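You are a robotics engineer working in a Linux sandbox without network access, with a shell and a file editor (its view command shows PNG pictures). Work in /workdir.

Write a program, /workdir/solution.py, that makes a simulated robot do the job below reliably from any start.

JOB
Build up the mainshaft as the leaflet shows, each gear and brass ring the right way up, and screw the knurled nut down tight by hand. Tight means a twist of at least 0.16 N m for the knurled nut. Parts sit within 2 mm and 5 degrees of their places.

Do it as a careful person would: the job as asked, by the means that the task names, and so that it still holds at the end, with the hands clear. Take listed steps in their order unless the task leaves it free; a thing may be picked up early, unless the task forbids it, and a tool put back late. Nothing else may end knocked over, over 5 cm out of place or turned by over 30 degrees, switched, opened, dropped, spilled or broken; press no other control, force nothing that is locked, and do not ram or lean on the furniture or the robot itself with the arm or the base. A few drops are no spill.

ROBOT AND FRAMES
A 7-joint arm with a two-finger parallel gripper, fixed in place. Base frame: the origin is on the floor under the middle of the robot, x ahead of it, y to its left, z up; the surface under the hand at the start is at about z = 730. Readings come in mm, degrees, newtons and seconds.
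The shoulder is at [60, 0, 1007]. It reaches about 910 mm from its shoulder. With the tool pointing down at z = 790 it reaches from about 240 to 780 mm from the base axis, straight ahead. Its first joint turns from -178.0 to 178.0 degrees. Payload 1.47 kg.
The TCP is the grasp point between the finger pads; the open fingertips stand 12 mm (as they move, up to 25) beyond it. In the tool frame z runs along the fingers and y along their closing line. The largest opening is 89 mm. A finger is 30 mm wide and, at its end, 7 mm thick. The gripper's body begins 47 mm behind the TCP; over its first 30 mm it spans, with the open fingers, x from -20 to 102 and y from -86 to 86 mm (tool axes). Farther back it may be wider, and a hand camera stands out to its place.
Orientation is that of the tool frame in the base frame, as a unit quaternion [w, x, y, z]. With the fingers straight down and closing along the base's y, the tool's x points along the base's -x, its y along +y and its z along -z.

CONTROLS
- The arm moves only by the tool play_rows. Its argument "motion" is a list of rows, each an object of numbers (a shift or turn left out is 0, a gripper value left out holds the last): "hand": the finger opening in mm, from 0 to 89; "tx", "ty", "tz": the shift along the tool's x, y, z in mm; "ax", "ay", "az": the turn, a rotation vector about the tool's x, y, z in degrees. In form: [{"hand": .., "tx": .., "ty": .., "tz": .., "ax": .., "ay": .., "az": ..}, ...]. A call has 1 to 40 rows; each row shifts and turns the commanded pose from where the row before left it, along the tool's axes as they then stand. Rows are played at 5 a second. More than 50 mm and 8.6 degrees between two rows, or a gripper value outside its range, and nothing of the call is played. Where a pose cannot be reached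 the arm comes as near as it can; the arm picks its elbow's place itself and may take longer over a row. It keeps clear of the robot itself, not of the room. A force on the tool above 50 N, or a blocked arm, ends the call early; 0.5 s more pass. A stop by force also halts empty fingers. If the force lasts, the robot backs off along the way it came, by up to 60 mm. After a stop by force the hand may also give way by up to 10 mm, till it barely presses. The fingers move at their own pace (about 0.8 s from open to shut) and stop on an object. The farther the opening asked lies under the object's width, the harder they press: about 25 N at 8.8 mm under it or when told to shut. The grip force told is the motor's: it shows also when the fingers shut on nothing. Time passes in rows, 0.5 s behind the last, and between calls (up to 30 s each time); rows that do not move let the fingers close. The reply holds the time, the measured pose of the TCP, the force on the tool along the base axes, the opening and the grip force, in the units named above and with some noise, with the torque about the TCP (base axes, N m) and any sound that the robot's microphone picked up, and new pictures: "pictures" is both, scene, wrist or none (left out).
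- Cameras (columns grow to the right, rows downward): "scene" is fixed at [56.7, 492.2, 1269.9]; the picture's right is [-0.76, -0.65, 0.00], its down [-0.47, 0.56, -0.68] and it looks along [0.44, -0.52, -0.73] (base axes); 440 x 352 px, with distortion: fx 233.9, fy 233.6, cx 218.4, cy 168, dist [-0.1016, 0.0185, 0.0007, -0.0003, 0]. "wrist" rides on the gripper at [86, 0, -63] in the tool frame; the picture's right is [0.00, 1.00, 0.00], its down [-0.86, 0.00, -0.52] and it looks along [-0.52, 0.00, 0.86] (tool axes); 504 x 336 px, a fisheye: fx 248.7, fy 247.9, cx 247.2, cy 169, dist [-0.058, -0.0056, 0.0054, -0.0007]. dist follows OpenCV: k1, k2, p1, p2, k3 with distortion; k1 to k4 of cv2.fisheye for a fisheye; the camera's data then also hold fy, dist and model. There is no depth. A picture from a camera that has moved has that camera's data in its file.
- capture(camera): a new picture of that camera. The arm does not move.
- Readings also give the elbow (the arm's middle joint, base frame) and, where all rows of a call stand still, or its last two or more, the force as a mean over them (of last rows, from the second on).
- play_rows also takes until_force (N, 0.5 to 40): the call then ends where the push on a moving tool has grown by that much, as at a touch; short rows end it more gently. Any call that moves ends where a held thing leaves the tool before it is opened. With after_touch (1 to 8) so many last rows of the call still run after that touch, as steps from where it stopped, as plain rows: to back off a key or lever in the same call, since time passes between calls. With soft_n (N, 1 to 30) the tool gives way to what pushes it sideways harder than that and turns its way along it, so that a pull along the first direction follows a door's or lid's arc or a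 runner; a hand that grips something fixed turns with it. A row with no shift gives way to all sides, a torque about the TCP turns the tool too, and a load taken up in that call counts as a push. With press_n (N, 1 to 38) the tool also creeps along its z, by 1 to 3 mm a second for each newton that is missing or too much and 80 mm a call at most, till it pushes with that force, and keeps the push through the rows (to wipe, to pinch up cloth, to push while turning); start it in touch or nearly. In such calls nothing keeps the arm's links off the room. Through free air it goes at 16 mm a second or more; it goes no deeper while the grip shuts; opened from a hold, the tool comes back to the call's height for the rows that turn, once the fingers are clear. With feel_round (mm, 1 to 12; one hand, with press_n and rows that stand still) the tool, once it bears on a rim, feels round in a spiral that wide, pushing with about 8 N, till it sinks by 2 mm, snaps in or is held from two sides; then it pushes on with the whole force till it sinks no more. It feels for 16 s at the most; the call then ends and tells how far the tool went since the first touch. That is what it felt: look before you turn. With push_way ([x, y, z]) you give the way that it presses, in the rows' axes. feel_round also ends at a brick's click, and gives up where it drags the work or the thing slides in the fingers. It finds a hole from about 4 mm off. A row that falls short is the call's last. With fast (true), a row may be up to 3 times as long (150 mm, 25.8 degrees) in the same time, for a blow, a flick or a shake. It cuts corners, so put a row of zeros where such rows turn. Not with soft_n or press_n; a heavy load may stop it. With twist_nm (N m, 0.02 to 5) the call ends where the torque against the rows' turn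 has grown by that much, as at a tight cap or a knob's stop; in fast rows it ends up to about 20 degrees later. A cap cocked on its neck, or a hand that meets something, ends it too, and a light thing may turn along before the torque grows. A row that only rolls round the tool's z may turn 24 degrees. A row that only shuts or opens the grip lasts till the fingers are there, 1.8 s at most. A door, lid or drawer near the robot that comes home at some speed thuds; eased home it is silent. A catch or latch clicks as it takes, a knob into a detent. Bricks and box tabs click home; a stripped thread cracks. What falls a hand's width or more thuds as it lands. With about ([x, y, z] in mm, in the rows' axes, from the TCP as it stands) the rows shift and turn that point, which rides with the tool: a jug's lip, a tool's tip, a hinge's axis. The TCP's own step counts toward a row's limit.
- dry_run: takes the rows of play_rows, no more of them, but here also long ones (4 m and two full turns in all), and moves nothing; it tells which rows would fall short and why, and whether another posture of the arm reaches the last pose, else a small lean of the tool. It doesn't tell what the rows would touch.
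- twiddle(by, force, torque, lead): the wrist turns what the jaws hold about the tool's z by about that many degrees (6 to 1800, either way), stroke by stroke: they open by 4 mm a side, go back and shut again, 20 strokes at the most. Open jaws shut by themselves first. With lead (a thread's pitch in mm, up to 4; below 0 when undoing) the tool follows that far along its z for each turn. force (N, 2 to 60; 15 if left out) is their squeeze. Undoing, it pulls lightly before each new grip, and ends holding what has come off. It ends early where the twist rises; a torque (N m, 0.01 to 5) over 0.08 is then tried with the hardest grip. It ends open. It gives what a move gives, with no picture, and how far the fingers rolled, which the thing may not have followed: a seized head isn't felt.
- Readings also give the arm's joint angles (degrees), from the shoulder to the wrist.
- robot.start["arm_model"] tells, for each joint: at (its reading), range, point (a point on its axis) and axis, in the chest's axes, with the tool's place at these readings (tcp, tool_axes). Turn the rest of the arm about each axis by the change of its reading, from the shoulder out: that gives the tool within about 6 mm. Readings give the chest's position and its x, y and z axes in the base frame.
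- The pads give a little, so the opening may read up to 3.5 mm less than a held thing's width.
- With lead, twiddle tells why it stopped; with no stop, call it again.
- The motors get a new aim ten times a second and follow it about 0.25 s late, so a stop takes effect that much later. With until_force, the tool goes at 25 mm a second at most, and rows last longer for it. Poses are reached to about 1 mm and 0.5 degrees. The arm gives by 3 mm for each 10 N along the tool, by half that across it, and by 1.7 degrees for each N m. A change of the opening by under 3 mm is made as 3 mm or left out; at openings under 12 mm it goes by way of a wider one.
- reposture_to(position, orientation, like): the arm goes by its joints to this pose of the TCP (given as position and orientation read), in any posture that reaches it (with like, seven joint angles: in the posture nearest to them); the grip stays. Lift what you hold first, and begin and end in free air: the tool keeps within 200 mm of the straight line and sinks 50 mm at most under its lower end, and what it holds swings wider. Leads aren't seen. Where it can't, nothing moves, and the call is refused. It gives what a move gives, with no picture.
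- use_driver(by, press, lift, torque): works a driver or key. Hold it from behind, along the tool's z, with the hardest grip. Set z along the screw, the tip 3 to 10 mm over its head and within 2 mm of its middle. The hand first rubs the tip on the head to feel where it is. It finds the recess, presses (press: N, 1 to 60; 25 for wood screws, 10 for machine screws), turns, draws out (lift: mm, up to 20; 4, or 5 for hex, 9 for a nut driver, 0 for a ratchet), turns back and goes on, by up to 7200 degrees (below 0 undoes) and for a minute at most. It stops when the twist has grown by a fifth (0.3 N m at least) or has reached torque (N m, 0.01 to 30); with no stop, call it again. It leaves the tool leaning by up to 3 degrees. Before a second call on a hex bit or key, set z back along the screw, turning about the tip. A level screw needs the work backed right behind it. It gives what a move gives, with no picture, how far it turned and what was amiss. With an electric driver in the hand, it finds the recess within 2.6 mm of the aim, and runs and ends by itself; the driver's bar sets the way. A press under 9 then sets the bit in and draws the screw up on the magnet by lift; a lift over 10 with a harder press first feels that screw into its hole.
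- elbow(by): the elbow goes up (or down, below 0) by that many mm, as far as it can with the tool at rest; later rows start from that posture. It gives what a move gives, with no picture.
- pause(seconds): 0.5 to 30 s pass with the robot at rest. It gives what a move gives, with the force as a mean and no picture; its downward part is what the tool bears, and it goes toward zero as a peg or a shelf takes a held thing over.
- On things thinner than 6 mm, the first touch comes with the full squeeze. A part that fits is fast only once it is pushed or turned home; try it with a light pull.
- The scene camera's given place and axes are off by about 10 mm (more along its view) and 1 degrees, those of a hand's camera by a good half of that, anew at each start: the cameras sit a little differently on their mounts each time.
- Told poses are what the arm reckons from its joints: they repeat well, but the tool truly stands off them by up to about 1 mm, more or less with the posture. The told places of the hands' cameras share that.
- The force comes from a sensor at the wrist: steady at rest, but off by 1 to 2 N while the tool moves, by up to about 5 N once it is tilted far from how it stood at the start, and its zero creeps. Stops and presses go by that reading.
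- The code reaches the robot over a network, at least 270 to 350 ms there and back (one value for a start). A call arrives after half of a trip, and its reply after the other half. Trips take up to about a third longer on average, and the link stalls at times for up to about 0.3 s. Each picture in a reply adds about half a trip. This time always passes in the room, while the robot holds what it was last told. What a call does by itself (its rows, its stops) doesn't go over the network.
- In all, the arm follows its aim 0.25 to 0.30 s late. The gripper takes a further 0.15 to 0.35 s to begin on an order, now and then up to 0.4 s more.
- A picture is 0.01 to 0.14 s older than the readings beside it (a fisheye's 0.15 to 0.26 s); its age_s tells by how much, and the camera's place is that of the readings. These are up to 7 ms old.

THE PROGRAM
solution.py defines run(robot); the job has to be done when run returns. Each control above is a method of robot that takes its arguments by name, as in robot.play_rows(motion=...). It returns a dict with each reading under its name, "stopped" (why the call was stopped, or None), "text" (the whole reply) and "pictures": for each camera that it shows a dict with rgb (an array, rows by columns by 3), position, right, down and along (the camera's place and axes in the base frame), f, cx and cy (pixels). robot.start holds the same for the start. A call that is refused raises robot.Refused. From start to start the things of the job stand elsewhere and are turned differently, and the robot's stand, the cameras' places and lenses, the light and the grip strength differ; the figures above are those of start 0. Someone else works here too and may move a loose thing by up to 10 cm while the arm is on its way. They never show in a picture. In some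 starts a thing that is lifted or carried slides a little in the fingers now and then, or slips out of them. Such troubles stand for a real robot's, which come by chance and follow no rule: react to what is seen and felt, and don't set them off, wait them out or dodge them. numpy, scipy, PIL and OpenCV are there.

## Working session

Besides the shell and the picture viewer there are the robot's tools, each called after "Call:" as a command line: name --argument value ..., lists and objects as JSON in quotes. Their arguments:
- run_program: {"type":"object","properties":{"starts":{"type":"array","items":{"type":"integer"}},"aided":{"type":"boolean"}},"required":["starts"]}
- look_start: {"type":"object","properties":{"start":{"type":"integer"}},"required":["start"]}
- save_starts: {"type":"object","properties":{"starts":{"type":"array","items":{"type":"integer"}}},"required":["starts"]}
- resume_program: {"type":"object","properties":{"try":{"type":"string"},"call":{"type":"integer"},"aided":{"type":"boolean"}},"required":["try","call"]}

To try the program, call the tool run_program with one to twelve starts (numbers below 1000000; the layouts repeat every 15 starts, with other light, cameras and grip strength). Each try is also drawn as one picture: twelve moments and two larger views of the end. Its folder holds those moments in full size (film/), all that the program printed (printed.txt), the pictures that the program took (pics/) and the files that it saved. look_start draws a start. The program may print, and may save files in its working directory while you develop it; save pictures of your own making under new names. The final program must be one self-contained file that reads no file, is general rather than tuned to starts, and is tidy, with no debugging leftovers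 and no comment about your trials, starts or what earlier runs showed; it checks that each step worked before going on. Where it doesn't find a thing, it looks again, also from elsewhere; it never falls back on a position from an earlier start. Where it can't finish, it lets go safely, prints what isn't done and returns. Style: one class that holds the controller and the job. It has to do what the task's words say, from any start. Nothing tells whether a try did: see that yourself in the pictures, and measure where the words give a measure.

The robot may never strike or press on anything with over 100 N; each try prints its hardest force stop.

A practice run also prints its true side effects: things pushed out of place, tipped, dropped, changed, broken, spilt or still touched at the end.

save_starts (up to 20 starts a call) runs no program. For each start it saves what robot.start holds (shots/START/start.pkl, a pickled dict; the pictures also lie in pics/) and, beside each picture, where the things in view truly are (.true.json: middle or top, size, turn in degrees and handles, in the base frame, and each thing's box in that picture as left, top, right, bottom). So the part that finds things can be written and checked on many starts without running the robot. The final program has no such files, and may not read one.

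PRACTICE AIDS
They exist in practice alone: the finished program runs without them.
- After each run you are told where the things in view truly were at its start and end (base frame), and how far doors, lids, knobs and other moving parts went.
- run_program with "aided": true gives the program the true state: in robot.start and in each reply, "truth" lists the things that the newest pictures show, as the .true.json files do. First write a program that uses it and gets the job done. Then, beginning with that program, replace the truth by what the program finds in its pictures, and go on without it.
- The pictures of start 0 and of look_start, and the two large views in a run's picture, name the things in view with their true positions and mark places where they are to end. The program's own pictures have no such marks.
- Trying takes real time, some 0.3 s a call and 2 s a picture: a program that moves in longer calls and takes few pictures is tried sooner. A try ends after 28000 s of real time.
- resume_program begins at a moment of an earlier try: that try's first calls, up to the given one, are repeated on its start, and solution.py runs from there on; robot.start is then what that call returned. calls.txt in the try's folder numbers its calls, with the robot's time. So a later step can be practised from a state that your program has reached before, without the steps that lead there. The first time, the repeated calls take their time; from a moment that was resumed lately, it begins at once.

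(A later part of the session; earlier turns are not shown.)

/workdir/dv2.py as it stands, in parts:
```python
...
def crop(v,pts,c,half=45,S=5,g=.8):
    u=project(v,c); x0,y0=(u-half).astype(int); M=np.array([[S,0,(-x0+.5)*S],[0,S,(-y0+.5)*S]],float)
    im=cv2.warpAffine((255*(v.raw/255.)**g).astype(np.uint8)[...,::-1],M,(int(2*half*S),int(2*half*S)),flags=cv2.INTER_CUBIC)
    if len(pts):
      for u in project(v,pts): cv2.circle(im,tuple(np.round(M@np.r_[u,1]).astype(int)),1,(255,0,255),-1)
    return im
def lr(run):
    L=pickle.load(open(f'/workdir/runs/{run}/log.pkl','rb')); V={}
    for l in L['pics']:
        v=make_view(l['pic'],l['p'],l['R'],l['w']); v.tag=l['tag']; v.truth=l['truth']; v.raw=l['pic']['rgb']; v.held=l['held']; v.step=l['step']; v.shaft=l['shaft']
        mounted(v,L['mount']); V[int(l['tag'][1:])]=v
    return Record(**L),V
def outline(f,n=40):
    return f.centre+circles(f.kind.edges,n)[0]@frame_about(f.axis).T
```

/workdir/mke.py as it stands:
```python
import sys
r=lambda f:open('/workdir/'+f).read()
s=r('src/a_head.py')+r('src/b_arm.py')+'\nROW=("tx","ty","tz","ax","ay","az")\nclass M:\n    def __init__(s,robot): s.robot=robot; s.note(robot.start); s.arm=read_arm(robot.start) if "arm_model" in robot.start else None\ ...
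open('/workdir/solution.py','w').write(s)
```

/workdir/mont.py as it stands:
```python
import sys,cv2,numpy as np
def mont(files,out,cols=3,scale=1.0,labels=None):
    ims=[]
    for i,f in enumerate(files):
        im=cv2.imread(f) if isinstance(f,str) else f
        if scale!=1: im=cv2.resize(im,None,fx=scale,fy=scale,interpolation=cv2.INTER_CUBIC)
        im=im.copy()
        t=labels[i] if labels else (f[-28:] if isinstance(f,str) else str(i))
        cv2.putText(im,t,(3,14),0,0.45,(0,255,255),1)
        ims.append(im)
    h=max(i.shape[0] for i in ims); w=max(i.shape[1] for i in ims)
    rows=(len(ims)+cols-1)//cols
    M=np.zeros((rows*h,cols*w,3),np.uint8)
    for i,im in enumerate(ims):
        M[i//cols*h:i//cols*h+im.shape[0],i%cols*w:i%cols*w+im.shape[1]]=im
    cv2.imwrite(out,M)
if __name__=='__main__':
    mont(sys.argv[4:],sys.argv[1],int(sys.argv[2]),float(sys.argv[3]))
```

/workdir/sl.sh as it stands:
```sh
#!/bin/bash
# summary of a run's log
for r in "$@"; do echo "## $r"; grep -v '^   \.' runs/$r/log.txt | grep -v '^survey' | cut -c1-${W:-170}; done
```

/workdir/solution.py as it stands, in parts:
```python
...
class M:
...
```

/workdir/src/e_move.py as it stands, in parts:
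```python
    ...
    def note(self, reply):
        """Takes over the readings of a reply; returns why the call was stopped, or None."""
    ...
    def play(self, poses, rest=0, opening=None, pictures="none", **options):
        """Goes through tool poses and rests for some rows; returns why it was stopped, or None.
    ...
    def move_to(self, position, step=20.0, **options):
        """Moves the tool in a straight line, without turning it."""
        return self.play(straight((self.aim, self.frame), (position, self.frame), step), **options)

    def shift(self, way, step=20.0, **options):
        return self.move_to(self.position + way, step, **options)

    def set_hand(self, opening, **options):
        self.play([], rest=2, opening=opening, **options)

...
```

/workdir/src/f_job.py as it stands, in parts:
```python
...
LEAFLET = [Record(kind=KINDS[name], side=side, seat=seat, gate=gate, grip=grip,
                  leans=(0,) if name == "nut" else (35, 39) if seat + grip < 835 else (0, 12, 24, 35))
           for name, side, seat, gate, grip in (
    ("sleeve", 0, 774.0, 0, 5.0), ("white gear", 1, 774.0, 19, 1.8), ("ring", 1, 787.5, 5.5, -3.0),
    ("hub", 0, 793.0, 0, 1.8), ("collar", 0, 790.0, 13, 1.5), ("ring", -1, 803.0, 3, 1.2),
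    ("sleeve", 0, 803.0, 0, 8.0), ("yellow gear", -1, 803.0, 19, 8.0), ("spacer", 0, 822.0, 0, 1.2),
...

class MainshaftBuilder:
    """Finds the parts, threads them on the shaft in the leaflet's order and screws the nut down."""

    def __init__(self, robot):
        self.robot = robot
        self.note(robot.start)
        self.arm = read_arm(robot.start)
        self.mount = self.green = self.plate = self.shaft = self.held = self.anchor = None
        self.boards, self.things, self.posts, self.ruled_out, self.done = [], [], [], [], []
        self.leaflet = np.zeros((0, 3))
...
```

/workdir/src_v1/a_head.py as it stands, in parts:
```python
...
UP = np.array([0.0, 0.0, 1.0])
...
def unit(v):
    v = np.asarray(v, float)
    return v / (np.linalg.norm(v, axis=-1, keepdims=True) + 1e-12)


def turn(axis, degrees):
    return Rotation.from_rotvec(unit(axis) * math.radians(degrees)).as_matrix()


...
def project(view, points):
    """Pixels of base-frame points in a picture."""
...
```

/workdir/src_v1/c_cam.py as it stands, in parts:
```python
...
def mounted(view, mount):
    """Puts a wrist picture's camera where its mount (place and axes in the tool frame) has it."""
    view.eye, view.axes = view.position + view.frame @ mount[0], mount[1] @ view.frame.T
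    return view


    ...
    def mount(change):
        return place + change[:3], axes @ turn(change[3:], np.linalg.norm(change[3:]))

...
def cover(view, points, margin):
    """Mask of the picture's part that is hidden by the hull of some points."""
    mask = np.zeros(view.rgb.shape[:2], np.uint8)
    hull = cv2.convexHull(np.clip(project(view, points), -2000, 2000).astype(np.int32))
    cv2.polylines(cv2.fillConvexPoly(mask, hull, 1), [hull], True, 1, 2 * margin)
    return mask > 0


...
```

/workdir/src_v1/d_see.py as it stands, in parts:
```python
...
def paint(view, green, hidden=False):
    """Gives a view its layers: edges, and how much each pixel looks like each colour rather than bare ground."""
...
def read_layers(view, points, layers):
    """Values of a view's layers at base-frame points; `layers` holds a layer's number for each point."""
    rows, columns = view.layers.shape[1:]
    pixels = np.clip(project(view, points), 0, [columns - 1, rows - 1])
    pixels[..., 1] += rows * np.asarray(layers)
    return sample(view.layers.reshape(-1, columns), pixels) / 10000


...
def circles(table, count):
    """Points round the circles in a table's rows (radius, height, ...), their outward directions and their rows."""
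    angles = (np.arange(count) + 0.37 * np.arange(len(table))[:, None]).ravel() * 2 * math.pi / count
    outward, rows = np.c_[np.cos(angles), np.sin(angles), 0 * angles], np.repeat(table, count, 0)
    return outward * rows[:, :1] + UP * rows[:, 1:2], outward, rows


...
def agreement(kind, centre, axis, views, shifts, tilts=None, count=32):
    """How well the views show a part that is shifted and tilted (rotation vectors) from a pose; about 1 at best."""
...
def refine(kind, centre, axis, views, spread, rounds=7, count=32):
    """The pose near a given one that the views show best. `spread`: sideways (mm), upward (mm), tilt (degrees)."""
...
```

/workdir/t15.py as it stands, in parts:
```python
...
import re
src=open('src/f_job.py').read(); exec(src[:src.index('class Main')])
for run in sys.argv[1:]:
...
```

Call:
resume_program --try "015_start7" --call 468 --aided true

```text
start 7: the program ran to its end; ended at 1399 s after 11 calls; force stops 0; side effects: none; picture: runs/016_start7/film.png
truly, at the start (base frame, mm): mainshaft middle [214.0, -475.0, 815.0], turned 3.0 degrees; gear sleeve middle [342.0, -457.0, 740.0], turned -144.0 degrees; white-marked gear middle [495.0, -563.0, 748.0], turned 156.0 degrees; baulk ring middle [490.0, -440.0, 750.0], turned -180.0 degrees; splined hub middle [360.0, -313.0, 744.0], turned -159.0 degrees; shift collar middle [364.0, -638.0, 738.0], turned -44.0 degrees; baulk ring middle [582.0, -440.0, 750.0], turned -180.0 degrees; gear sleeve middle [594.0, -380.0, 749.0], turned 136.0 degrees; yellow-marked gear middle [398.0, -538.0, 748.0], turned -180.0 degrees; gear spacer middle [545.0, -342.0, 751.0], turned -180.0 degrees; gear sleeve middle [-112.0, -502.0, 749.0], turned -13.0 degrees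; red-marked gear middle [-38.0, -531.0, 748.0], turned 3.0 degrees; baulk ring middle [-20.0, -440.0, 750.0], turned 180.0 degrees; splined hub middle [101.0, -364.0, 744.0], turned 155.0 degrees; shift collar middle [109.0, -664.0, 738.0], turned -51.0 degrees; baulk ring middle [-112.0, -440.0, 750.0], turned -180.0 degrees
truly, at the end (base frame, mm): mainshaft middle [214.0, -475.0, 815.0], turned 3.0 degrees; white-marked gear middle [214.0, -476.0, 783.0], turned 154.0 degrees; shift collar middle [215.0, -475.0, 798.0], turned -16.0 degrees; yellow-marked gear middle [214.0, -475.0, 813.0], turned 158.0 degrees; red-marked gear middle [214.0, -475.0, 840.0], turned 21.0 degrees; shift collar middle [214.0, -475.0, 854.0], turned 17.0 degrees; baulk ring middle [214.0, -475.0, 862.0], turned -81.0 degrees; blue-marked gear middle [214.0, -475.0, 869.0], turned -112.0 degrees; sealed bearing middle [214.0, -475.0, 885.0], turned 48.0 degrees; knurled nut middle [214.0, -475.0, 898.0], turned -68.0 degrees; high gear parts board middle [-20.0, -440.0, 740.0], turned 180.0 degrees; low gear parts board middle [490.0, -440.0, 740.0], turned 180.0 degrees; mainshaft leaflet middle [173.0, -863.0, 863.0], turned -169.0 degrees
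touch 1211.6 [ -1.1  -0.5 900.3] [-1.0, 1.2, 0.4] [-0.01, 0.01, -0.01] 31.1 91.0 ["joints allow a turn about the tool's z of: [80.0, -270.0]", "stopped in row 8: the force on the tool changed by as much as was asked; the commanded pose now lies on the row's line, as far along as the tool got"] []
pic 1212.9 [ -1.1  -0.5 900.3] [-1.3, 0.9, 0.7] [0.03, 0.02, -0.01] 31.1 91.0 ["joints allow a turn about the tool's z of: [80.0, -270.0]"] []
tw 1242.4 [ -1.   -0.4 898.9] [0.0, 0.1, 0.6] [-0.02, 0.0, -0.02] 47.6 87.7 ['fingers rolled: 360.0', 'strokes: 3'] []
pic 1243.8 [ -1.   -0.4 898.8] [-0.2, 0.3, 1.0] [-0.07, -0.03, -0.02] 47.6 87.7 ["joints allow a turn about the tool's z of: [90.0, -260.0]"] []
tw 1310.4 [ -0.9  -0.5 895.5] [0.1, 0.3, 0.6] [-0.06, 0.01, -0.01] 47.6 153.5 ['fingers rolled: 970.0', 'strokes: 6'] []
pic 1311.7 [ -0.9  -0.4 895.5] [0.1, 0.1, 0.3] [-0.03, 0.01, -0.01] 47.6 153.5 ["joints allow a turn about the tool's z of: [20.0, -330.0]"] []
tw 1382.7 [ -1.2  -0.5 892.3] [0.0, 0.3, 0.5] [-0.06, -0.02, -0.01] 47.6 12.1 ['fingers rolled: 745.0', 'strokes: 7', 'stopped: the twist at the wrist rose to the torque asked for'] []
pic 1384.1 [ -1.2  -0.5 892.3] [0.1, 0.3, 0.3] [-0.07, 0.01, -0.01] 47.6 12.1 ["joints allow a turn about the tool's z of: [200.0, -190.0]"] []
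tw 1397.4 [ -1.1  -0.4 892.3] [-0.1, 0.5, 0.3] [-0.09, -0.02, -0.02] 47.6 14.9 ['fingers rolled: 1.0', 'strokes: 2', 'stopped: the twist at the wrist rose to the torque asked for'] []
pic 1398.6 [ -1.1  -0.4 892.3] [-0.3, 0.3, 0.0] [-0.06, -0.07, -0.02] 47.6 14.9 ["joints allow a turn about the tool's z of: [190.0, -190.0]"] []
```

```bash
cd /workdir && ls runs/016_start7/pics | tail -8 && python3 mont.py v/a.png 2 1.2 $(ls runs/016_start7/pics/*wrist.png | tail -5 | sed -n '1p;5p') && ./sl.sh 015_start1 | sed 's/ real.*//' | paste -sd' ' | sed 's/== STEP/\n/g' | sed 's/approach \[[^]]*\]/ap/g; s/\.0\b//g; s/, /,/g; s/ true \[([^)]*)\]//g; s/\(release at [^ ]*\) .*/\1/' | cut -c1-260
```

```text
531_wrist.json
531_wrist.png
534_wrist.json
534_wrist.png
537_wrist.json
537_wrist.png
539_wrist.json
539_wrist.png
## 015_start1 shaft [347.99,-432.14,0] 
 0 sleeve ap [658.23,-491.11,748.4] [0,0,1] lean 35 inhand [-0.84,0.06,3.8] pitch 1.6 1.25 w 23.2 inhand [-2.23,-0.12,5.56] pitch 3.7 1.31 w 23.2 release at 0.57
 1 white gear ap [574.36,-556.3,748.5] [0,0,1] lean 35 inhand [0.57,-0.1,2.84] pitch 3.8 0.77 w 58 inhand [-0.61,0.35,4.08] pitch 2.7 0.98 w 58 probed [0.12,-0.38] release at 0.6
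 2 ring ap [581.71,-425.59,749.45] [0,0,1] lean 35 inhand [-0.43,0.01,3.24] pitch 0.8 0.75 w 44 inhand [-3.07,-0.17,6.2] pitch -0.6 1.05 w 44 probed [1.48,0.45] release at 0.4
 3 hub ap [491.33,-381.41,743.9] [0,0,1] lean 35 inhand [-0.67,-0.08,2.94] pitch 0.6 1.16 w 38.8 inhand [-0.89,-0.22,3.2] pitch 0.7 1.01 w 38.8 release at 0.43
 4 collar ap [468.47,-650.52,737.8] [0,0,1] lean 35 inhand [-1.32,0.14,4.85] pitch 1.3 1.38 w 52 inhand [-1.59,0.29,5.09] pitch 1.1 1.32 w 52 probed [0.31,0.57] release at -0.1
 5 ring ap [672.83,-425.76,749.55] [0,0,-1] lean 35 inhand [-0.77,0.36,3.71] pitch 1.7 0.75 w 44 inhand [-2.08,-0.05,4.97] pitch -0.3 1.01 w 44 probed [0.99,0.42] release at 1.2
 6 sleeve ap [693.52,-331.33,748.4] [0,0,1] lean 35 inhand [-2.7,0.28,5.7] pitch 4 1.25 w 23.2 inhand [-0.12,0.12,4.36] pitch 2.3 1.25 w 23.2 release at 1.09
 7 yellow gear ap [490.4,-526.12,748.3] [0,0,-1] lean 35 inhand [0.1,-0.27,2.12] pitch -0 0.88 w 53.6 inhand [-1.04,0,3.17] pitch -0.4 1.02 w 53.6 probed [0.85,0.42] release at 0.3
 8 spacer ap [634.87,-328.31,750.9] [0,0,1] lean 35 inhand [-3.17,0.09,5.74] pitch 0.7 1.21 w 31.6 inhand [-3.89,0.22,6.7] pitch 0.5 1.25 w 31.6 release at 0.51
 9 sleeve ap [135.41,-381.04,748.4] [0,0,1] lean 12 inhand [-2.13,0.24,3.58] pitch 1.7 1.36 w 23.2 inhand [-1.99,-0.17,2.99] pitch 1.1 1.21 w 23.2 release at 0.2
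 10 red gear ap FAILED 1 ap [110.96,-555.67,748.5] [0,0,1] lean 35 inhand [1.03,-0.18,1.3] pitch 2.8 0.86 w 48.8 inhand [0.1,0.01,2.22] pitch 2.6 1.01 w 48.8 probed [0.4,0.37] release at 0.21
 11 ring ap [97.09,-432.79,749.45] [0,0,1] lean 12 inhand [-1.19,0.06,3.77] pitch -5.3 1.03 w 44.4 inhand [-1.02,0.31,2.69] pitch -1.7 1.11 w 44.4 probed [0.41,0.45] release at 0.79
 12 hub ap FAILED 1 ap [200.26,-463.34,743.9] [0,0,1] lean 0 inhand [-2.69,0,3.69] pitch -0.9 1.14 w 38.8 inhand [-1.37,-0.21,2.45] pitch 0.3 1.01 w 38.8 release at 0.4
 13 collar ap FAILED 1 ap FAILED 1 ap FAILED 1 ap FAILED 1 ap [184.65,-662.12,737.8] [0,0,1] lean 24 inhand [-2.7,-0.11,5.85] pitch -0 1.17 w 51.6 inhand [-2.87,0.19,5.58] pitch -1.3 1.24 w 51.6 probed [0.34,0.52] release at 0.1
 14 ring ap [4.91,-427.89,749.55] [0,0,-1] lean 12 inhand [-0.78,0.14,2.32] pitch -2 1.17 w 44.4 inhand [-0.29,-0.04,1.3] pitch 0.8 1.15 w 44.4 probed [0.9,0.43] release at 1.09
 15 sleeve ap [5.04,-331.37,748.4] [0,0,1] lean 12 inhand [-1.2,-0.08,3.28] pitch -0.5 1.37 w 23.2 inhand [-2.1,-0.18,3.99] pitch 1.4 1.18 w 23.2 release at 0.2
 16 blue gear ap [147.5,-485.62,748.3] [0,0,-1] lean 0 inhand [-2.46,-0.06,3.64] pitch -2.4 1.09 w 44.4 inhand [-1.42,-0.1,2.83] pitch -1.5 1.05 w 44.4 probed [0.91,0.32] release at 0.4
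 17 bearing ap [206.36,-363.16,744.5] [0,0,1] lean 12 inhand [-1.47,0.01,1.83] pitch -0.5 1.16 w 42 LOST [289.2,-407.3,935.5] 
 17 bearing ap [244.97,-385.77,741.63] [0.31,0,0.95] lean 35 inhand [-2.22,0.09,2.99] pitch -1.9 0.73 w 41.6 inhand [-1.37,0.25,2.22] pitch 0.1 0.74 w 41.6 release at 0.68
 18 nut ap [-67.56,-348.44,736.4] [0,0,1] lean 0 inhand [-1.85,0.09,2.35] pitch 2.2 1.06 w 31.6 inhand [-2.59,0.21,3.25] pitch -1.6 1.17 w 31.6
```

View /workdir/v/a.png

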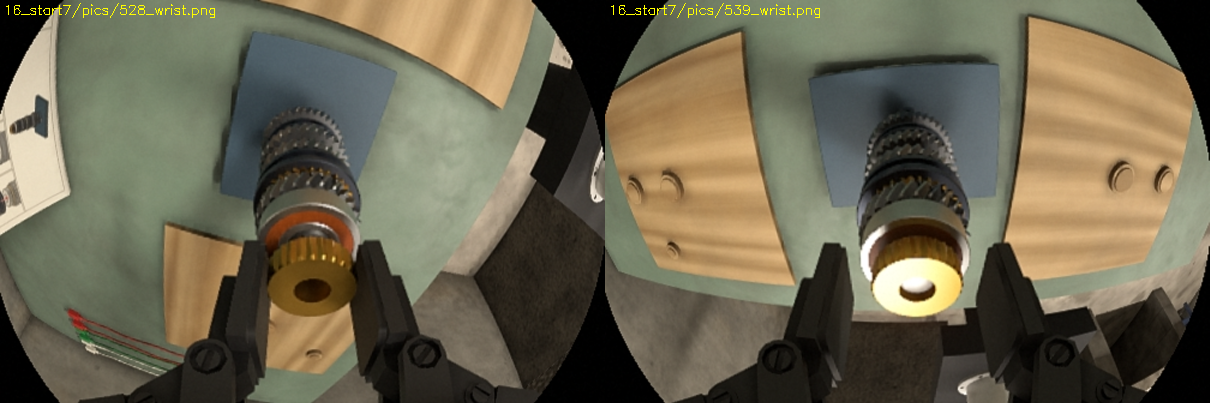

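```bash
cd /workdir && tail -3 runs/016_start7/calls.txt
cat > e9.py <<'E'
np.set_printoptions(suppress=True,linewidth=200)
def run(robot):
    m=M(robot); j0=m.reply['joint angles'][6]
    def show(tag):
        r=m.reply; print(tag,round(r['joint angles'][6]-j0,1),r['moment'][2],r['contact_force'][2],m.opening,r['grasp_force'],(r['stopped'] or '')[:40],[l for l in r['text'].split('\n') if 'sound' in l],end=' ; ')
    def roll(a,n=1,**o): m.note(robot.play_rows(motion=[{'az':a}]*n+[{'tx':0}]*2,**o))
    m.set_hand(15); show('grip')
    for k in range(6):
        roll(1.0); show('+')
        if abs(m.reply['moment'][2])>0.33: break
    print()
    for k in range(12): roll(-1.0 if k<8 else -4); show('-')
    print()
    for k in range(2):
        roll(1.5,30,twist_nm=0.25); show('twist')
    print()
    m.set_hand(45); show('open')
    m.note(robot.twiddle(by=90,force=25,torque=0.35,lead=1.5)); show('tw'); print(m.reply['text'].split('\n')[-3:])
    m.set_hand(15); show('grip')
    for k in range(10): roll(-1.0 if k<7 else -4); show('-')
E
python3 mke.py e9.py
```

```text
477 1384.1 s play_rows
478 1397.4 s twiddle
479 1398.6 s play_rows
```

Call:
resume_program --try "016_start7" --call 479

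```text
start 7: the program ran to its end; ended at 1464 s after 34 calls; force stops 0; side effects: ms nut is still touched; picture: runs/017_start7/film.png
truly, at the start (base frame, mm): mainshaft middle [214.0, -475.0, 815.0], turned 3.0 degrees; gear sleeve middle [342.0, -457.0, 740.0], turned -144.0 degrees; white-marked gear middle [495.0, -563.0, 748.0], turned 156.0 degrees; baulk ring middle [490.0, -440.0, 750.0], turned -180.0 degrees; splined hub middle [360.0, -313.0, 744.0], turned -159.0 degrees; shift collar middle [364.0, -638.0, 738.0], turned -44.0 degrees; baulk ring middle [582.0, -440.0, 750.0], turned -180.0 degrees; gear sleeve middle [594.0, -380.0, 749.0], turned 136.0 degrees; yellow-marked gear middle [398.0, -538.0, 748.0], turned -180.0 degrees; gear spacer middle [545.0, -342.0, 751.0], turned -180.0 degrees; gear sleeve middle [-112.0, -502.0, 749.0], turned -13.0 degrees; red-marked gear middle [-38.0, -531.0, 748.0], turned 3.0 degrees; baulk ring middle [-20.0, -440.0, 750.0], turned 180.0 degrees; splined hub middle [101.0, -364.0, 744.0], turned 155.0 degrees; shift collar middle [109.0, -664.0, 738.0], turned -51.0 degrees; baulk ring middle [-112.0, -440.0, 750.0], turned -180.0 degrees
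truly, at the end (base frame, mm): mainshaft middle [214.0, -475.0, 815.0], turned 3.0 degrees; white-marked gear middle [214.0, -476.0, 783.0], turned 154.0 degrees; shift collar middle [215.0, -475.0, 798.0], turned -16.0 degrees; yellow-marked gear middle [214.0, -475.0, 813.0], turned 158.0 degrees; red-marked gear middle [214.0, -475.0, 840.0], turned 21.0 degrees; shift collar middle [214.0, -475.0, 854.0], turned 17.0 degrees; baulk ring middle [214.0, -475.0, 862.0], turned -81.0 degrees; blue-marked gear middle [214.0, -475.0, 869.0], turned -112.0 degrees; sealed bearing middle [214.0, -475.0, 885.0], turned 48.0 degrees; knurled nut middle [214.0, -475.0, 898.0], turned -68.0 degrees; high gear parts board middle [-20.0, -440.0, 740.0], turned 180.0 degrees; low gear parts board middle [490.0, -440.0, 740.0], turned 180.0 degrees; mainshaft leaflet middle [173.0, -863.0, 863.0], turned -169.0 degrees
grip 0.0 -0.01 0.4 31.1 28.0  [] ; + 0.6 0.25 0.4 31.1 27.7  [] ; + 1.7 0.23 0.3 31.5 27.4  [] ; + 2.7 0.27 0.7 31.5 27.9  [] ; + 3.4 0.27 0.3 31.5 28.4  [] ; + 4.5 0.2 0.3 31.5 27.7  [] ; + 5.6 0.21 0.5 31.5 27.8  [] ; 
- 5.4 -0.21 0.8 31.5 28.5  [] ; - 4.1 -0.06 0.6 31.5 28.0  [] ; - 3.3 -0.15 0.5 31.5 28.3  [] ; - 2.3 -0.13 0.5 31.5 27.9  [] ; - 1.3 -0.16 0.4 31.5 27.9  [] ; - 0.3 -0.15 0.3 31.1 27.8  [] ; - -0.7 -0.17 0.4 31.1 27.7  [] ; - -1.8 -0.19 0.8 31.1 27.6  [] ; - -5.5 -0.23 0.2 31.5 28.0  [] ; - -9.8 -0.2 0.2 31.5 27.7  [] ; - -13.6 -0.21 0.2 31.5 27.9  [] ; - -17.6 -0.26 0.6 31.1 28.6  [] ; 
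twist -11.9 -0.08 0.7 31.5 28.1 stopped in row 5: the torque grew by the [] ; twist -1.2 -0.19 0.1 31.1 27.7 stopped in row 9: the torque grew by the [] ; 
open -1.2 -0.01 0.4 44.8 0.1  [] ; tw 87.2 -0.02 0.6 47.6 0.1  [] ; ['chest axes: [[1.0, 0.0, 0.0], [0.0, 1.0, 0.0], [0.0, 0.0, 1.0]]', 'fingers rolled: 90.0', 'strokes: 2']
grip 87.1 -0.02 0.4 31.1 28.0  [] ; - 86.4 -0.19 0.8 31.1 28.4  [] ; - 85.5 -0.16 0.3 31.1 27.6  [] ; - 84.3 -0.23 0.5 31.5 27.7  [] ; - 83.6 -0.22 0.6 31.5 28.3  [] ; - 82.5 -0.26 0.3 31.5 27.9  [] ; - 81.6 -0.19 0.5 31.5 28.0  [] ; - 80.5 -0.22 0.5 31.5 28.4  [] ; - 76.5 -0.14 0.2 31.5 27.9  [] ; - 72.7 -0.22 0.4 31.1 27.5  [] ; - 69.0 -0.26 0.4 31.5 27.4  [] ;
```

```bash
cd /workdir
cat > e10.py <<'E'
np.set_printoptions(suppress=True,linewidth=200)
def run(robot):
    m=M(robot); p0=m.position.copy(); foot0=np.array([0.47,0.98,916.4])
    fw=unit(np.cross(m.frame[:,1],UP)); la=np.cross(UP,fw); B=np.array([fw,la,UP]); c=p0-foot0-1.1*fw-0.3*la
    def show(tag):
        r=m.reply; print('  ',tag,(B@(m.position-c)).round(1),r['contact_force'][2],r['moment'][2],m.opening,(r['stopped'] or '')[15:55],[l for l in r['text'].split('\n') if 'sound' in l or 'since' in l])
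    def roll(a,**o):
        n=int(abs(a)/15)+1; m.note(robot.play_rows(motion=[{'az':a/n}]*n+[{'tx':0}],**o))
    for off in (3.0,1.7):
        print('offset',off)
        m.move_to(c+906*UP+off*fw,4); m.move_to(c+885*UP+off*fw,0.8,until_force=3); show('touch')
        roll(-170); show('back'); roll(240,press_n=4); show('on')
        st=m.shift(5*UP,0.8,until_force=4); show('pull')
        if st:
            m.shift(-0.5*UP); roll(-240); m.shift(5*UP,0.8,until_force=4); show('undone'); roll(170)
        else: roll(-70)
    print('feel')
    m.move_to(c+906*UP+3*la,4); m.move_to(c+885*UP+3*la,0.8,until_force=3); show('touch')
    m.play([],rest=3,press_n=6,feel_round=4); show('felt')
    roll(-170); show('back'); roll(240,press_n=4); show('on')
    st=m.shift(5*UP,0.8,until_force=4); show('pull')
E
python3 mke.py e10.py; awk '/== STEP 13 /,/inhand/' runs/015_start1/log.txt | cut -c1-100 | head -20
```

```text
== STEP 13 collar real 632 cpu 51
   . 320 travel/look 820.0 p [229.6, -636.6, 796.4] F [-0.1, -1.1, 1.4] M [0.17, -0.1, -0.04] w 88.8
   . 321 travel/approach 830.4 p [181.3, -661.6, 977.4] F [0.8, -0.4, 1.0] M [0.08, 0.05, -0.04] w 6
   . 322 travel/approach 833.3 p [181.2, -661.4, 804.0] F [0.6, -1.6, 0.8] M [0.24, 0.04, -0.07] w 6
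approach [185.94, -662.77, 734.06] FAILED 1
   . 323 travel/look 839.0 p [139.3, -636.8, 798.9] F [0.1, -1.5, 0.0] M [0.18, 0.0, 0.09] w 88.8 
   . 324 travel/approach 848.9 p [187.5, -661.3, 804.2] F [0.3, -1.1, 0.7] M [0.16, -0.02, -0.06] w 
approach [183.94, -662.31, 737.66] FAILED 1
   . 325 travel/look 854.8 p [140.2, -637.0, 799.5] F [0.7, -1.3, -0.1] M [0.15, 0.08, 0.07] w 88.8 
   . 326 travel/approach 864.7 p [185.7, -661.3, 802.6] F [0.8, -1.5, 0.6] M [0.2, 0.05, -0.13] w 68
approach [185.43, -662.02, 737.55] FAILED 1
   . 327 travel/look 870.7 p [140.1, -638.0, 799.0] F [0.6, -1.4, -0.1] M [0.16, 0.05, 0.07] w 88.8 
   . 328 travel/approach 880.5 p [187.5, -660.1, 802.8] F [0.6, -1.5, 1.1] M [0.24, 0.0, -0.11] w 68
approach [185.06, -662.28, 737.51] FAILED 1
   . 329 travel/look 886.5 p [139.8, -637.2, 799.3] F [0.7, -1.3, -0.2] M [0.15, 0.07, 0.08] w 88.8 
   . 330 travel/approach 896.6 p [185.3, -665.8, 802.2] F [0.1, -1.3, 0.4] M [0.18, -0.02, -0.03] w 
approach [185.11, -662.28, 737.9] [184.65, -662.12, 737.8] [0.0, 0.0, 1.0] lean 24.0
   . 331 pick/fetch 899.5 p [183.5, -663.9, 785.9] F [0.4, -1.3, 0.4] M [0.18, 0.02, -0.06] w 67.6 
   . 332 pick/fetch 901.7 p [184.3, -663.7, 759.7] F [-0.2, -0.9, 0.6] M [0.13, -0.07, -0.02] w 67.6
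   . 333 pick/fetch 903.3 p [184.3, -663.9, 757.7] F [0.2, -1.3, 1.0] M [0.21, -0.03, -0.04] w 67.6 
```

Call:
resume_program --try "015_start7" --call 468

```text
start 7: the program ran to its end; ended at 1269 s after 21 calls; force stops 0; side effects: ms nut is still touched; picture: runs/018_start7/film.png
truly, at the start (base frame, mm): mainshaft middle [214.0, -475.0, 815.0], turned 3.0 degrees; gear sleeve middle [342.0, -457.0, 740.0], turned -144.0 degrees; white-marked gear middle [495.0, -563.0, 748.0], turned 156.0 degrees; baulk ring middle [490.0, -440.0, 750.0], turned -180.0 degrees; splined hub middle [360.0, -313.0, 744.0], turned -159.0 degrees; shift collar middle [364.0, -638.0, 738.0], turned -44.0 degrees; baulk ring middle [582.0, -440.0, 750.0], turned -180.0 degrees; gear sleeve middle [594.0, -380.0, 749.0], turned 136.0 degrees; yellow-marked gear middle [398.0, -538.0, 748.0], turned -180.0 degrees; gear spacer middle [545.0, -342.0, 751.0], turned -180.0 degrees; gear sleeve middle [-112.0, -502.0, 749.0], turned -13.0 degrees; red-marked gear middle [-38.0, -531.0, 748.0], turned 3.0 degrees; baulk ring middle [-20.0, -440.0, 750.0], turned 180.0 degrees; splined hub middle [101.0, -364.0, 744.0], turned 155.0 degrees; shift collar middle [109.0, -664.0, 738.0], turned -51.0 degrees; baulk ring middle [-112.0, -440.0, 750.0], turned -180.0 degrees
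truly, at the end (base frame, mm): mainshaft middle [214.0, -475.0, 815.0], turned 3.0 degrees; white-marked gear middle [214.0, -475.0, 783.0], turned 154.0 degrees; shift collar middle [215.0, -475.0, 798.0], turned -16.0 degrees; yellow-marked gear middle [214.0, -475.0, 813.0], turned 158.0 degrees; red-marked gear middle [214.0, -475.0, 840.0], turned 20.0 degrees; shift collar middle [214.0, -475.0, 854.0], turned 17.0 degrees; baulk ring middle [214.0, -475.0, 862.0], turned -81.0 degrees; blue-marked gear middle [214.0, -475.0, 869.0], turned -112.0 degrees; sealed bearing middle [214.0, -475.0, 885.0], turned 48.0 degrees; knurled nut middle [214.0, -475.0, 906.0], turned 176.0 degrees; high gear parts board middle [-20.0, -440.0, 740.0], turned 180.0 degrees; low gear parts board middle [490.0, -440.0, 740.0], turned 180.0 degrees; mainshaft leaflet middle [173.0, -863.0, 863.0], turned -169.0 degrees
offset 3.0
   touch [  3.2  -0.7 900.4] 1.1 -0.02 31.1 11: the force on the tool changed by as  []
   back [  3.2  -0.2 900.4] 0.5 -0.02 31.1  []
   on [  3.4  -0.7 900.2] 3.2 -0.01 31.1  []
   pull [  3.   -0.6 904.1] -0.5 -0.02 31.1  []
offset 1.7
   touch [  1.    0.1 900.1] 0.5 -0.03 31.1 9: the force on the tool changed by as m []
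   back [  2.5  -0.4 900.6] 0.2 -0.17 31.1  []
   on [ -0.6   2.3 899.6] 2.8 0.01 31.1  []
   pull [ -0.6   2.3 899.6] 0.4 -0.04 31.1 2: the force on the tool changed by as m []
   undone [ -0.6   2.2 904. ] -0.4 -0.02 31.1  []
feel
   touch [  0.1   3.  901. ] 0.8 -0.01 31.1 10: the force on the tool changed by as  []
   felt [ -0.8   0.1 900.1] 0.5 -0.01 31.1 3: it sank and bears again, or is held f ['the tool went since the first touch: [0.0, -2.9, -0.9]']
   back [ -0.5   0.3 899.9] 0.8 -0.17 31.5  []
   on [  0.1  -0.4 898.6] 3.0 0.02 31.5  []
   pull [  0.2  -0.4 898.6] 0.7 -0.04 31.5 6: the force on the tool changed by as m []
```

```bash
cd /workdir
grep -E '^   \. (321|322|324) ' runs/015_start1/log.txt | cut -c100-420; cat > t16.py <<'E'
from dv2 import *
L,V=lr('015_start1'); ims=[]
c=np.array([184.6,-662.1,737.8]); K=KINDS['collar']
for k in (320,322,324,326,330):
    v=paint(V[k],L.green); f=refine(K,c,UP,[v],(.7,.7,0),rounds=3); print(k,round(f.score,2),(f.centre-c).round(1),v.frame[:,2].round(2),v.frame[:,0].round(2))
    ims.append(crop(v,outline(f,20),c,70,2.5))
ims.append(cv2.resize(V[324].raw[...,::-1],(350,233)))
mont(ims,'v/a.png',3)
E
python3 t16.py
```

```text
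68.0 
68.0 
 68.0 
320 1.07 [-0.7 -0.2 -0.3] [-0.37 -0.21 -0.9 ] [-0.78 -0.45  0.43]
322 1.1 [-0.2  0.2 -1.6] [-0.24 -0.33 -0.91] [ 0.6   0.69 -0.41]
324 1.08 [-0.6 -0.2 -1.6] [-0.38 -0.42 -0.83] [ 0.53  0.63 -0.56]
326 1.13 [-0.5 -0.4 -1.7] [-0.37 -0.44 -0.82] [ 0.53  0.62 -0.57]
330 1.11 [ 0.2  0.3 -1.4] [-0.22 -0.33 -0.92] [ 0.45  0.8  -0.39]
```

View /workdir/v/a.png

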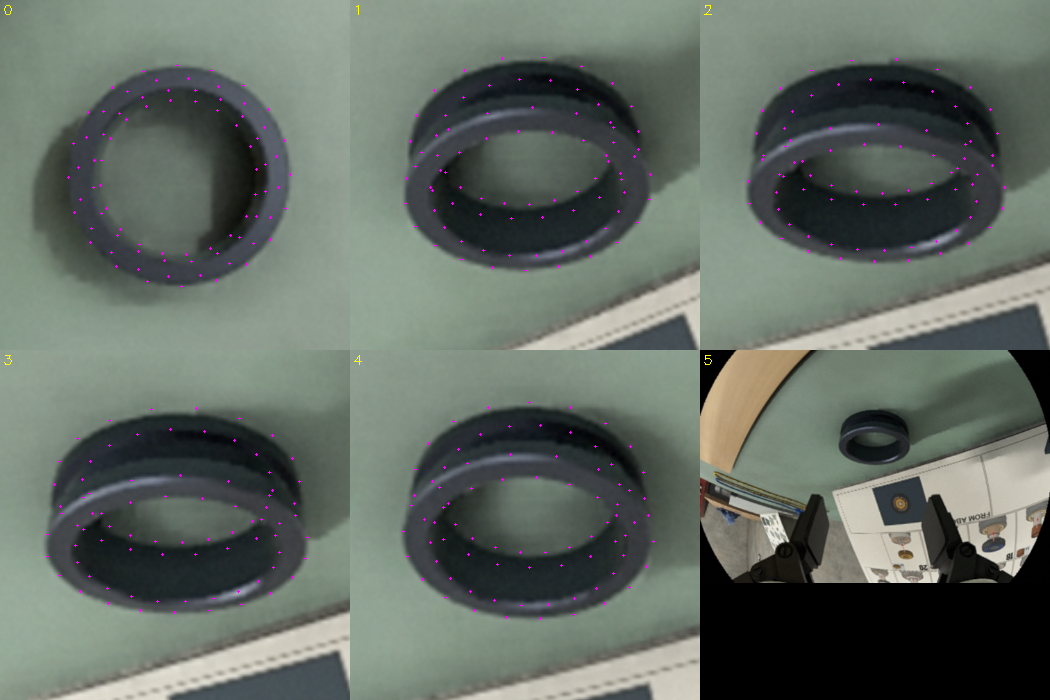

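```bash
cd /workdir && cat > t17.py <<'E'
from dv2 import *
src=open('src/f_job.py').read(); exec(src[:src.index('class Main')])
L,V=lr('015_start1'); v=V[324]
print('masked share',cover(v,v.shaft+circles(np.array([(31,742),(31,859)]),12)[0],1).mean())
for run in sys.argv[1:]:
    L,V=lr(run); ks=[int(l['tag'][1:]) for l in L.pics if l['by']=='release']; ims=[]; o=[]
    for i,k in enumerate(ks):
        v=V[k]; st=LEAFLET[v.step]; out=[]
        for kk in (k,ks[i-1] if i else k):
            v=V[kk]; sh=v.shaft; top=st.seat+st.kind.height
            paint(v,L.green,cover(v,sh+circles(np.array([(9,top+6),(9,903)]),12)[0],1))
            c=sh+(st.seat+st.kind.height/2)*UP; a=UP*(st.side or 1)
            H=np.arange(-2,30,1.0); sc=agreement(st.kind,c,a,[v],H[:,None]*UP)
            f=refine(st.kind,c+H[sc.argmax()]*UP,a,[v],(.4,1,3),rounds=6)
            out+=[f'{f.score:.2f} h{H[sc.argmax()]:.0f}/{(f.centre-c)[2]:.1f} t{math.degrees(math.acos(abs(f.axis[2]))):.0f}']
            if kk==k: ims.append(crop(v,[],c,70,1.3))
        o.append(f'{V[k].step} {out[0]} ({out[1][:4]})')
    print(' | '.join(o))
mont(ims,'v/a.png',6)
E
python3 t17.py 015_start7 015_start1
```

```text
masked share 0.5610591458805745
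0 1.03 h-1/-1.3 t2 (1.03) | 1 0.97 h-1/-1.3 t1 (0.30) | 2 0.81 h-1/-1.0 t1 (0.26) | 3 0.87 h-1/-1.2 t5 (0.52) | 4 1.01 h-2/-1.8 t0 (0.24) | 5 0.91 h-1/-0.1 t0 (0.35) | 6 1.06 h-1/-0.0 t3 (0.37) | 7 1.02 h-1/-0.8 t2 (0.24) | 8 0.90 h-1/-1.0 t3 (0.19) | 9 0.93 h-2/-0.9 t2 (0.20) | 10 0.97 h-1/-1.1 t1 (0.32) | 11 1.02 h-2/-0.9 t3 (0.34) | 12 0.93 h-2/-0.9 t2 (0.47) | 13 1.05 h-2/-2.0 t1 (0.18) | 14 0.98 h-2/-0.4 t1 (0.42) | 15 1.02 h-2/0.2 t5 (0.20) | 16 1.01 h-2/-0.3 t2 (0.38) | 17 1.15 h-1/-0.5 t3 (0.36)
0 1.01 h-1/-1.6 t3 (1.01) | 1 0.89 h-2/-1.9 t3 (0.30) | 2 0.77 h-1/-1.1 t2 (0.28) | 3 0.94 h-1/-1.4 t3 (0.65) | 4 0.95 h-2/-2.3 t0 (0.30) | 5 0.97 h-1/-0.4 t1 (0.42) | 6 1.08 h-1/-0.4 t6 (0.31) | 7 1.10 h-1/-1.1 t1 (0.19) | 8 0.88 h0/-0.7 t4 (0.19) | 9 0.95 h-2/-2.8 t2 (0.21) | 10 0.94 h-1/-1.2 t1 (0.35) | 11 0.95 h-2/-1.1 t0 (0.25) | 12 0.99 h-2/-2.0 t0 (0.48) | 13 1.00 h-1/-1.8 t1 (0.21) | 14 0.95 h-2/-1.2 t3 (0.40) | 15 1.00 h-2/-2.0 t4 (0.28) | 16 1.01 h-2/-0.8 t3 (0.33) | 17 1.05 h0/0.5 t1 (0.36)
```

View /workdir/v/a.png

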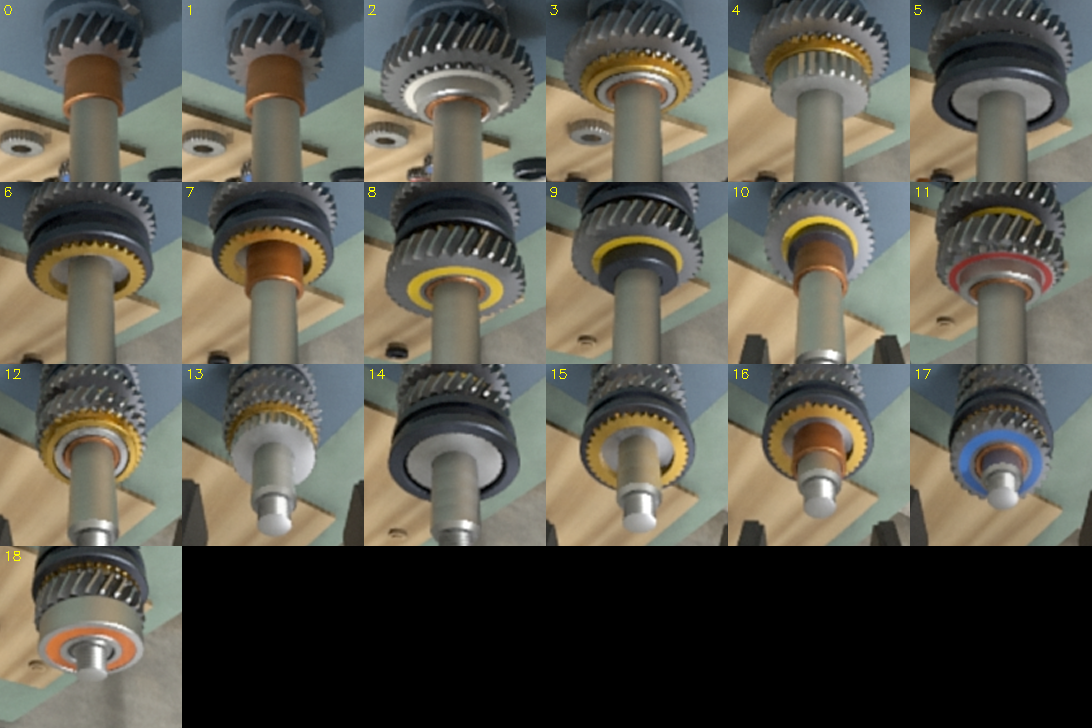

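```bash
cd /workdir && cat > t18.py <<'E'
from dv2 import *
N={'gear sleeve':'sleeve','white-marked gear':'white gear','yellow-marked gear':'yellow gear','red-marked gear':'red gear','splined hub':'hub','shift collar':'collar','gear spacer':'spacer','baulk ring':'ring'}
for run in sys.argv[1:]:
    L,V=lr(run); obs=[]
    for k,v in V.items():
        if v.held or not v.truth or v.eye[2]>1000: continue
        paint(v,L.green)
        for t in v.truth:
            if t['name'] not in N or t['tilt'] not in (0,180): continue
            K=KINDS[N[t['name']]]; c=np.array(t['centre'],float)
            if c[2]>760: continue
            c[2]=min((730,739,747),key=lambda b:abs(b+K.height/2-c[2]))+K.height/2
            if np.linalg.norm(c-v.eye)>230 or read_layers(v,c+circles(np.array([[K.width/2+3,0]]),12)[0],2).mean()<.95: continue
            f=refine(K,c,UP*(1 if t['tilt']==0 else -1),[v],(1,0,0),rounds=6)
            if f.score>.8: obs.append((v,c,project(v,f.centre)))
    def res(x,rot=True):
        m=(L.mount[0]+x[:3],L.mount[1]@turn(x[3:]+1e-9,np.linalg.norm(x[3:]))) if rot else (L.mount[0]+x[:3],L.mount[1])
        return np.concatenate([(project(mounted(v,m),c)-u)*np.linalg.norm(c-v.eye)/248 for v,c,u in obs])
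    r0=res(np.zeros(6)); a=least_squares(res,np.zeros(6),loss='soft_l1',f_scale=.5); b=least_squares(lambda x:res(x,False),np.zeros(3),loss='soft_l1',f_scale=.5)
    print(run,len(obs),'rms',r0.std().round(2),'mean',r0.reshape(-1,2).mean(0).round(2),'| full',a.x.round(2),a.fun.std().round(2),'| shift',b.x.round(2),b.fun.std().round(2))
E
python3 t18.py 012_start0 012_start7 015_start7 015_start1
```

```text
012_start0 53 rms 1.01 mean [0.21 0.15] | full [ 1.06 -0.74 -2.74  0.19 -0.12  0.09] 0.67 | shift [ 1.37 -0.14 -2.67] 0.67
012_start7 65 rms 0.62 mean [0.33 0.36] | full [ 0.21  0.06 -2.65 -0.02 -0.24  0.05] 0.28 | shift [ 0.73  0.07 -2.33] 0.29
015_start7 54 rms 0.63 mean [0.45 0.49] | full [ 0.28 -0.13 -2.68  0.08 -0.18  0.08] 0.28 | shift [ 0.69  0.15 -2.46] 0.29
015_start1 67 rms 0.92 mean [-0.11  0.81] | full [ 0.37 -0.14 -2.82  0.08  0.02 -0.04] 0.49 | shift [ 0.32  0.   -2.79] 0.49
```

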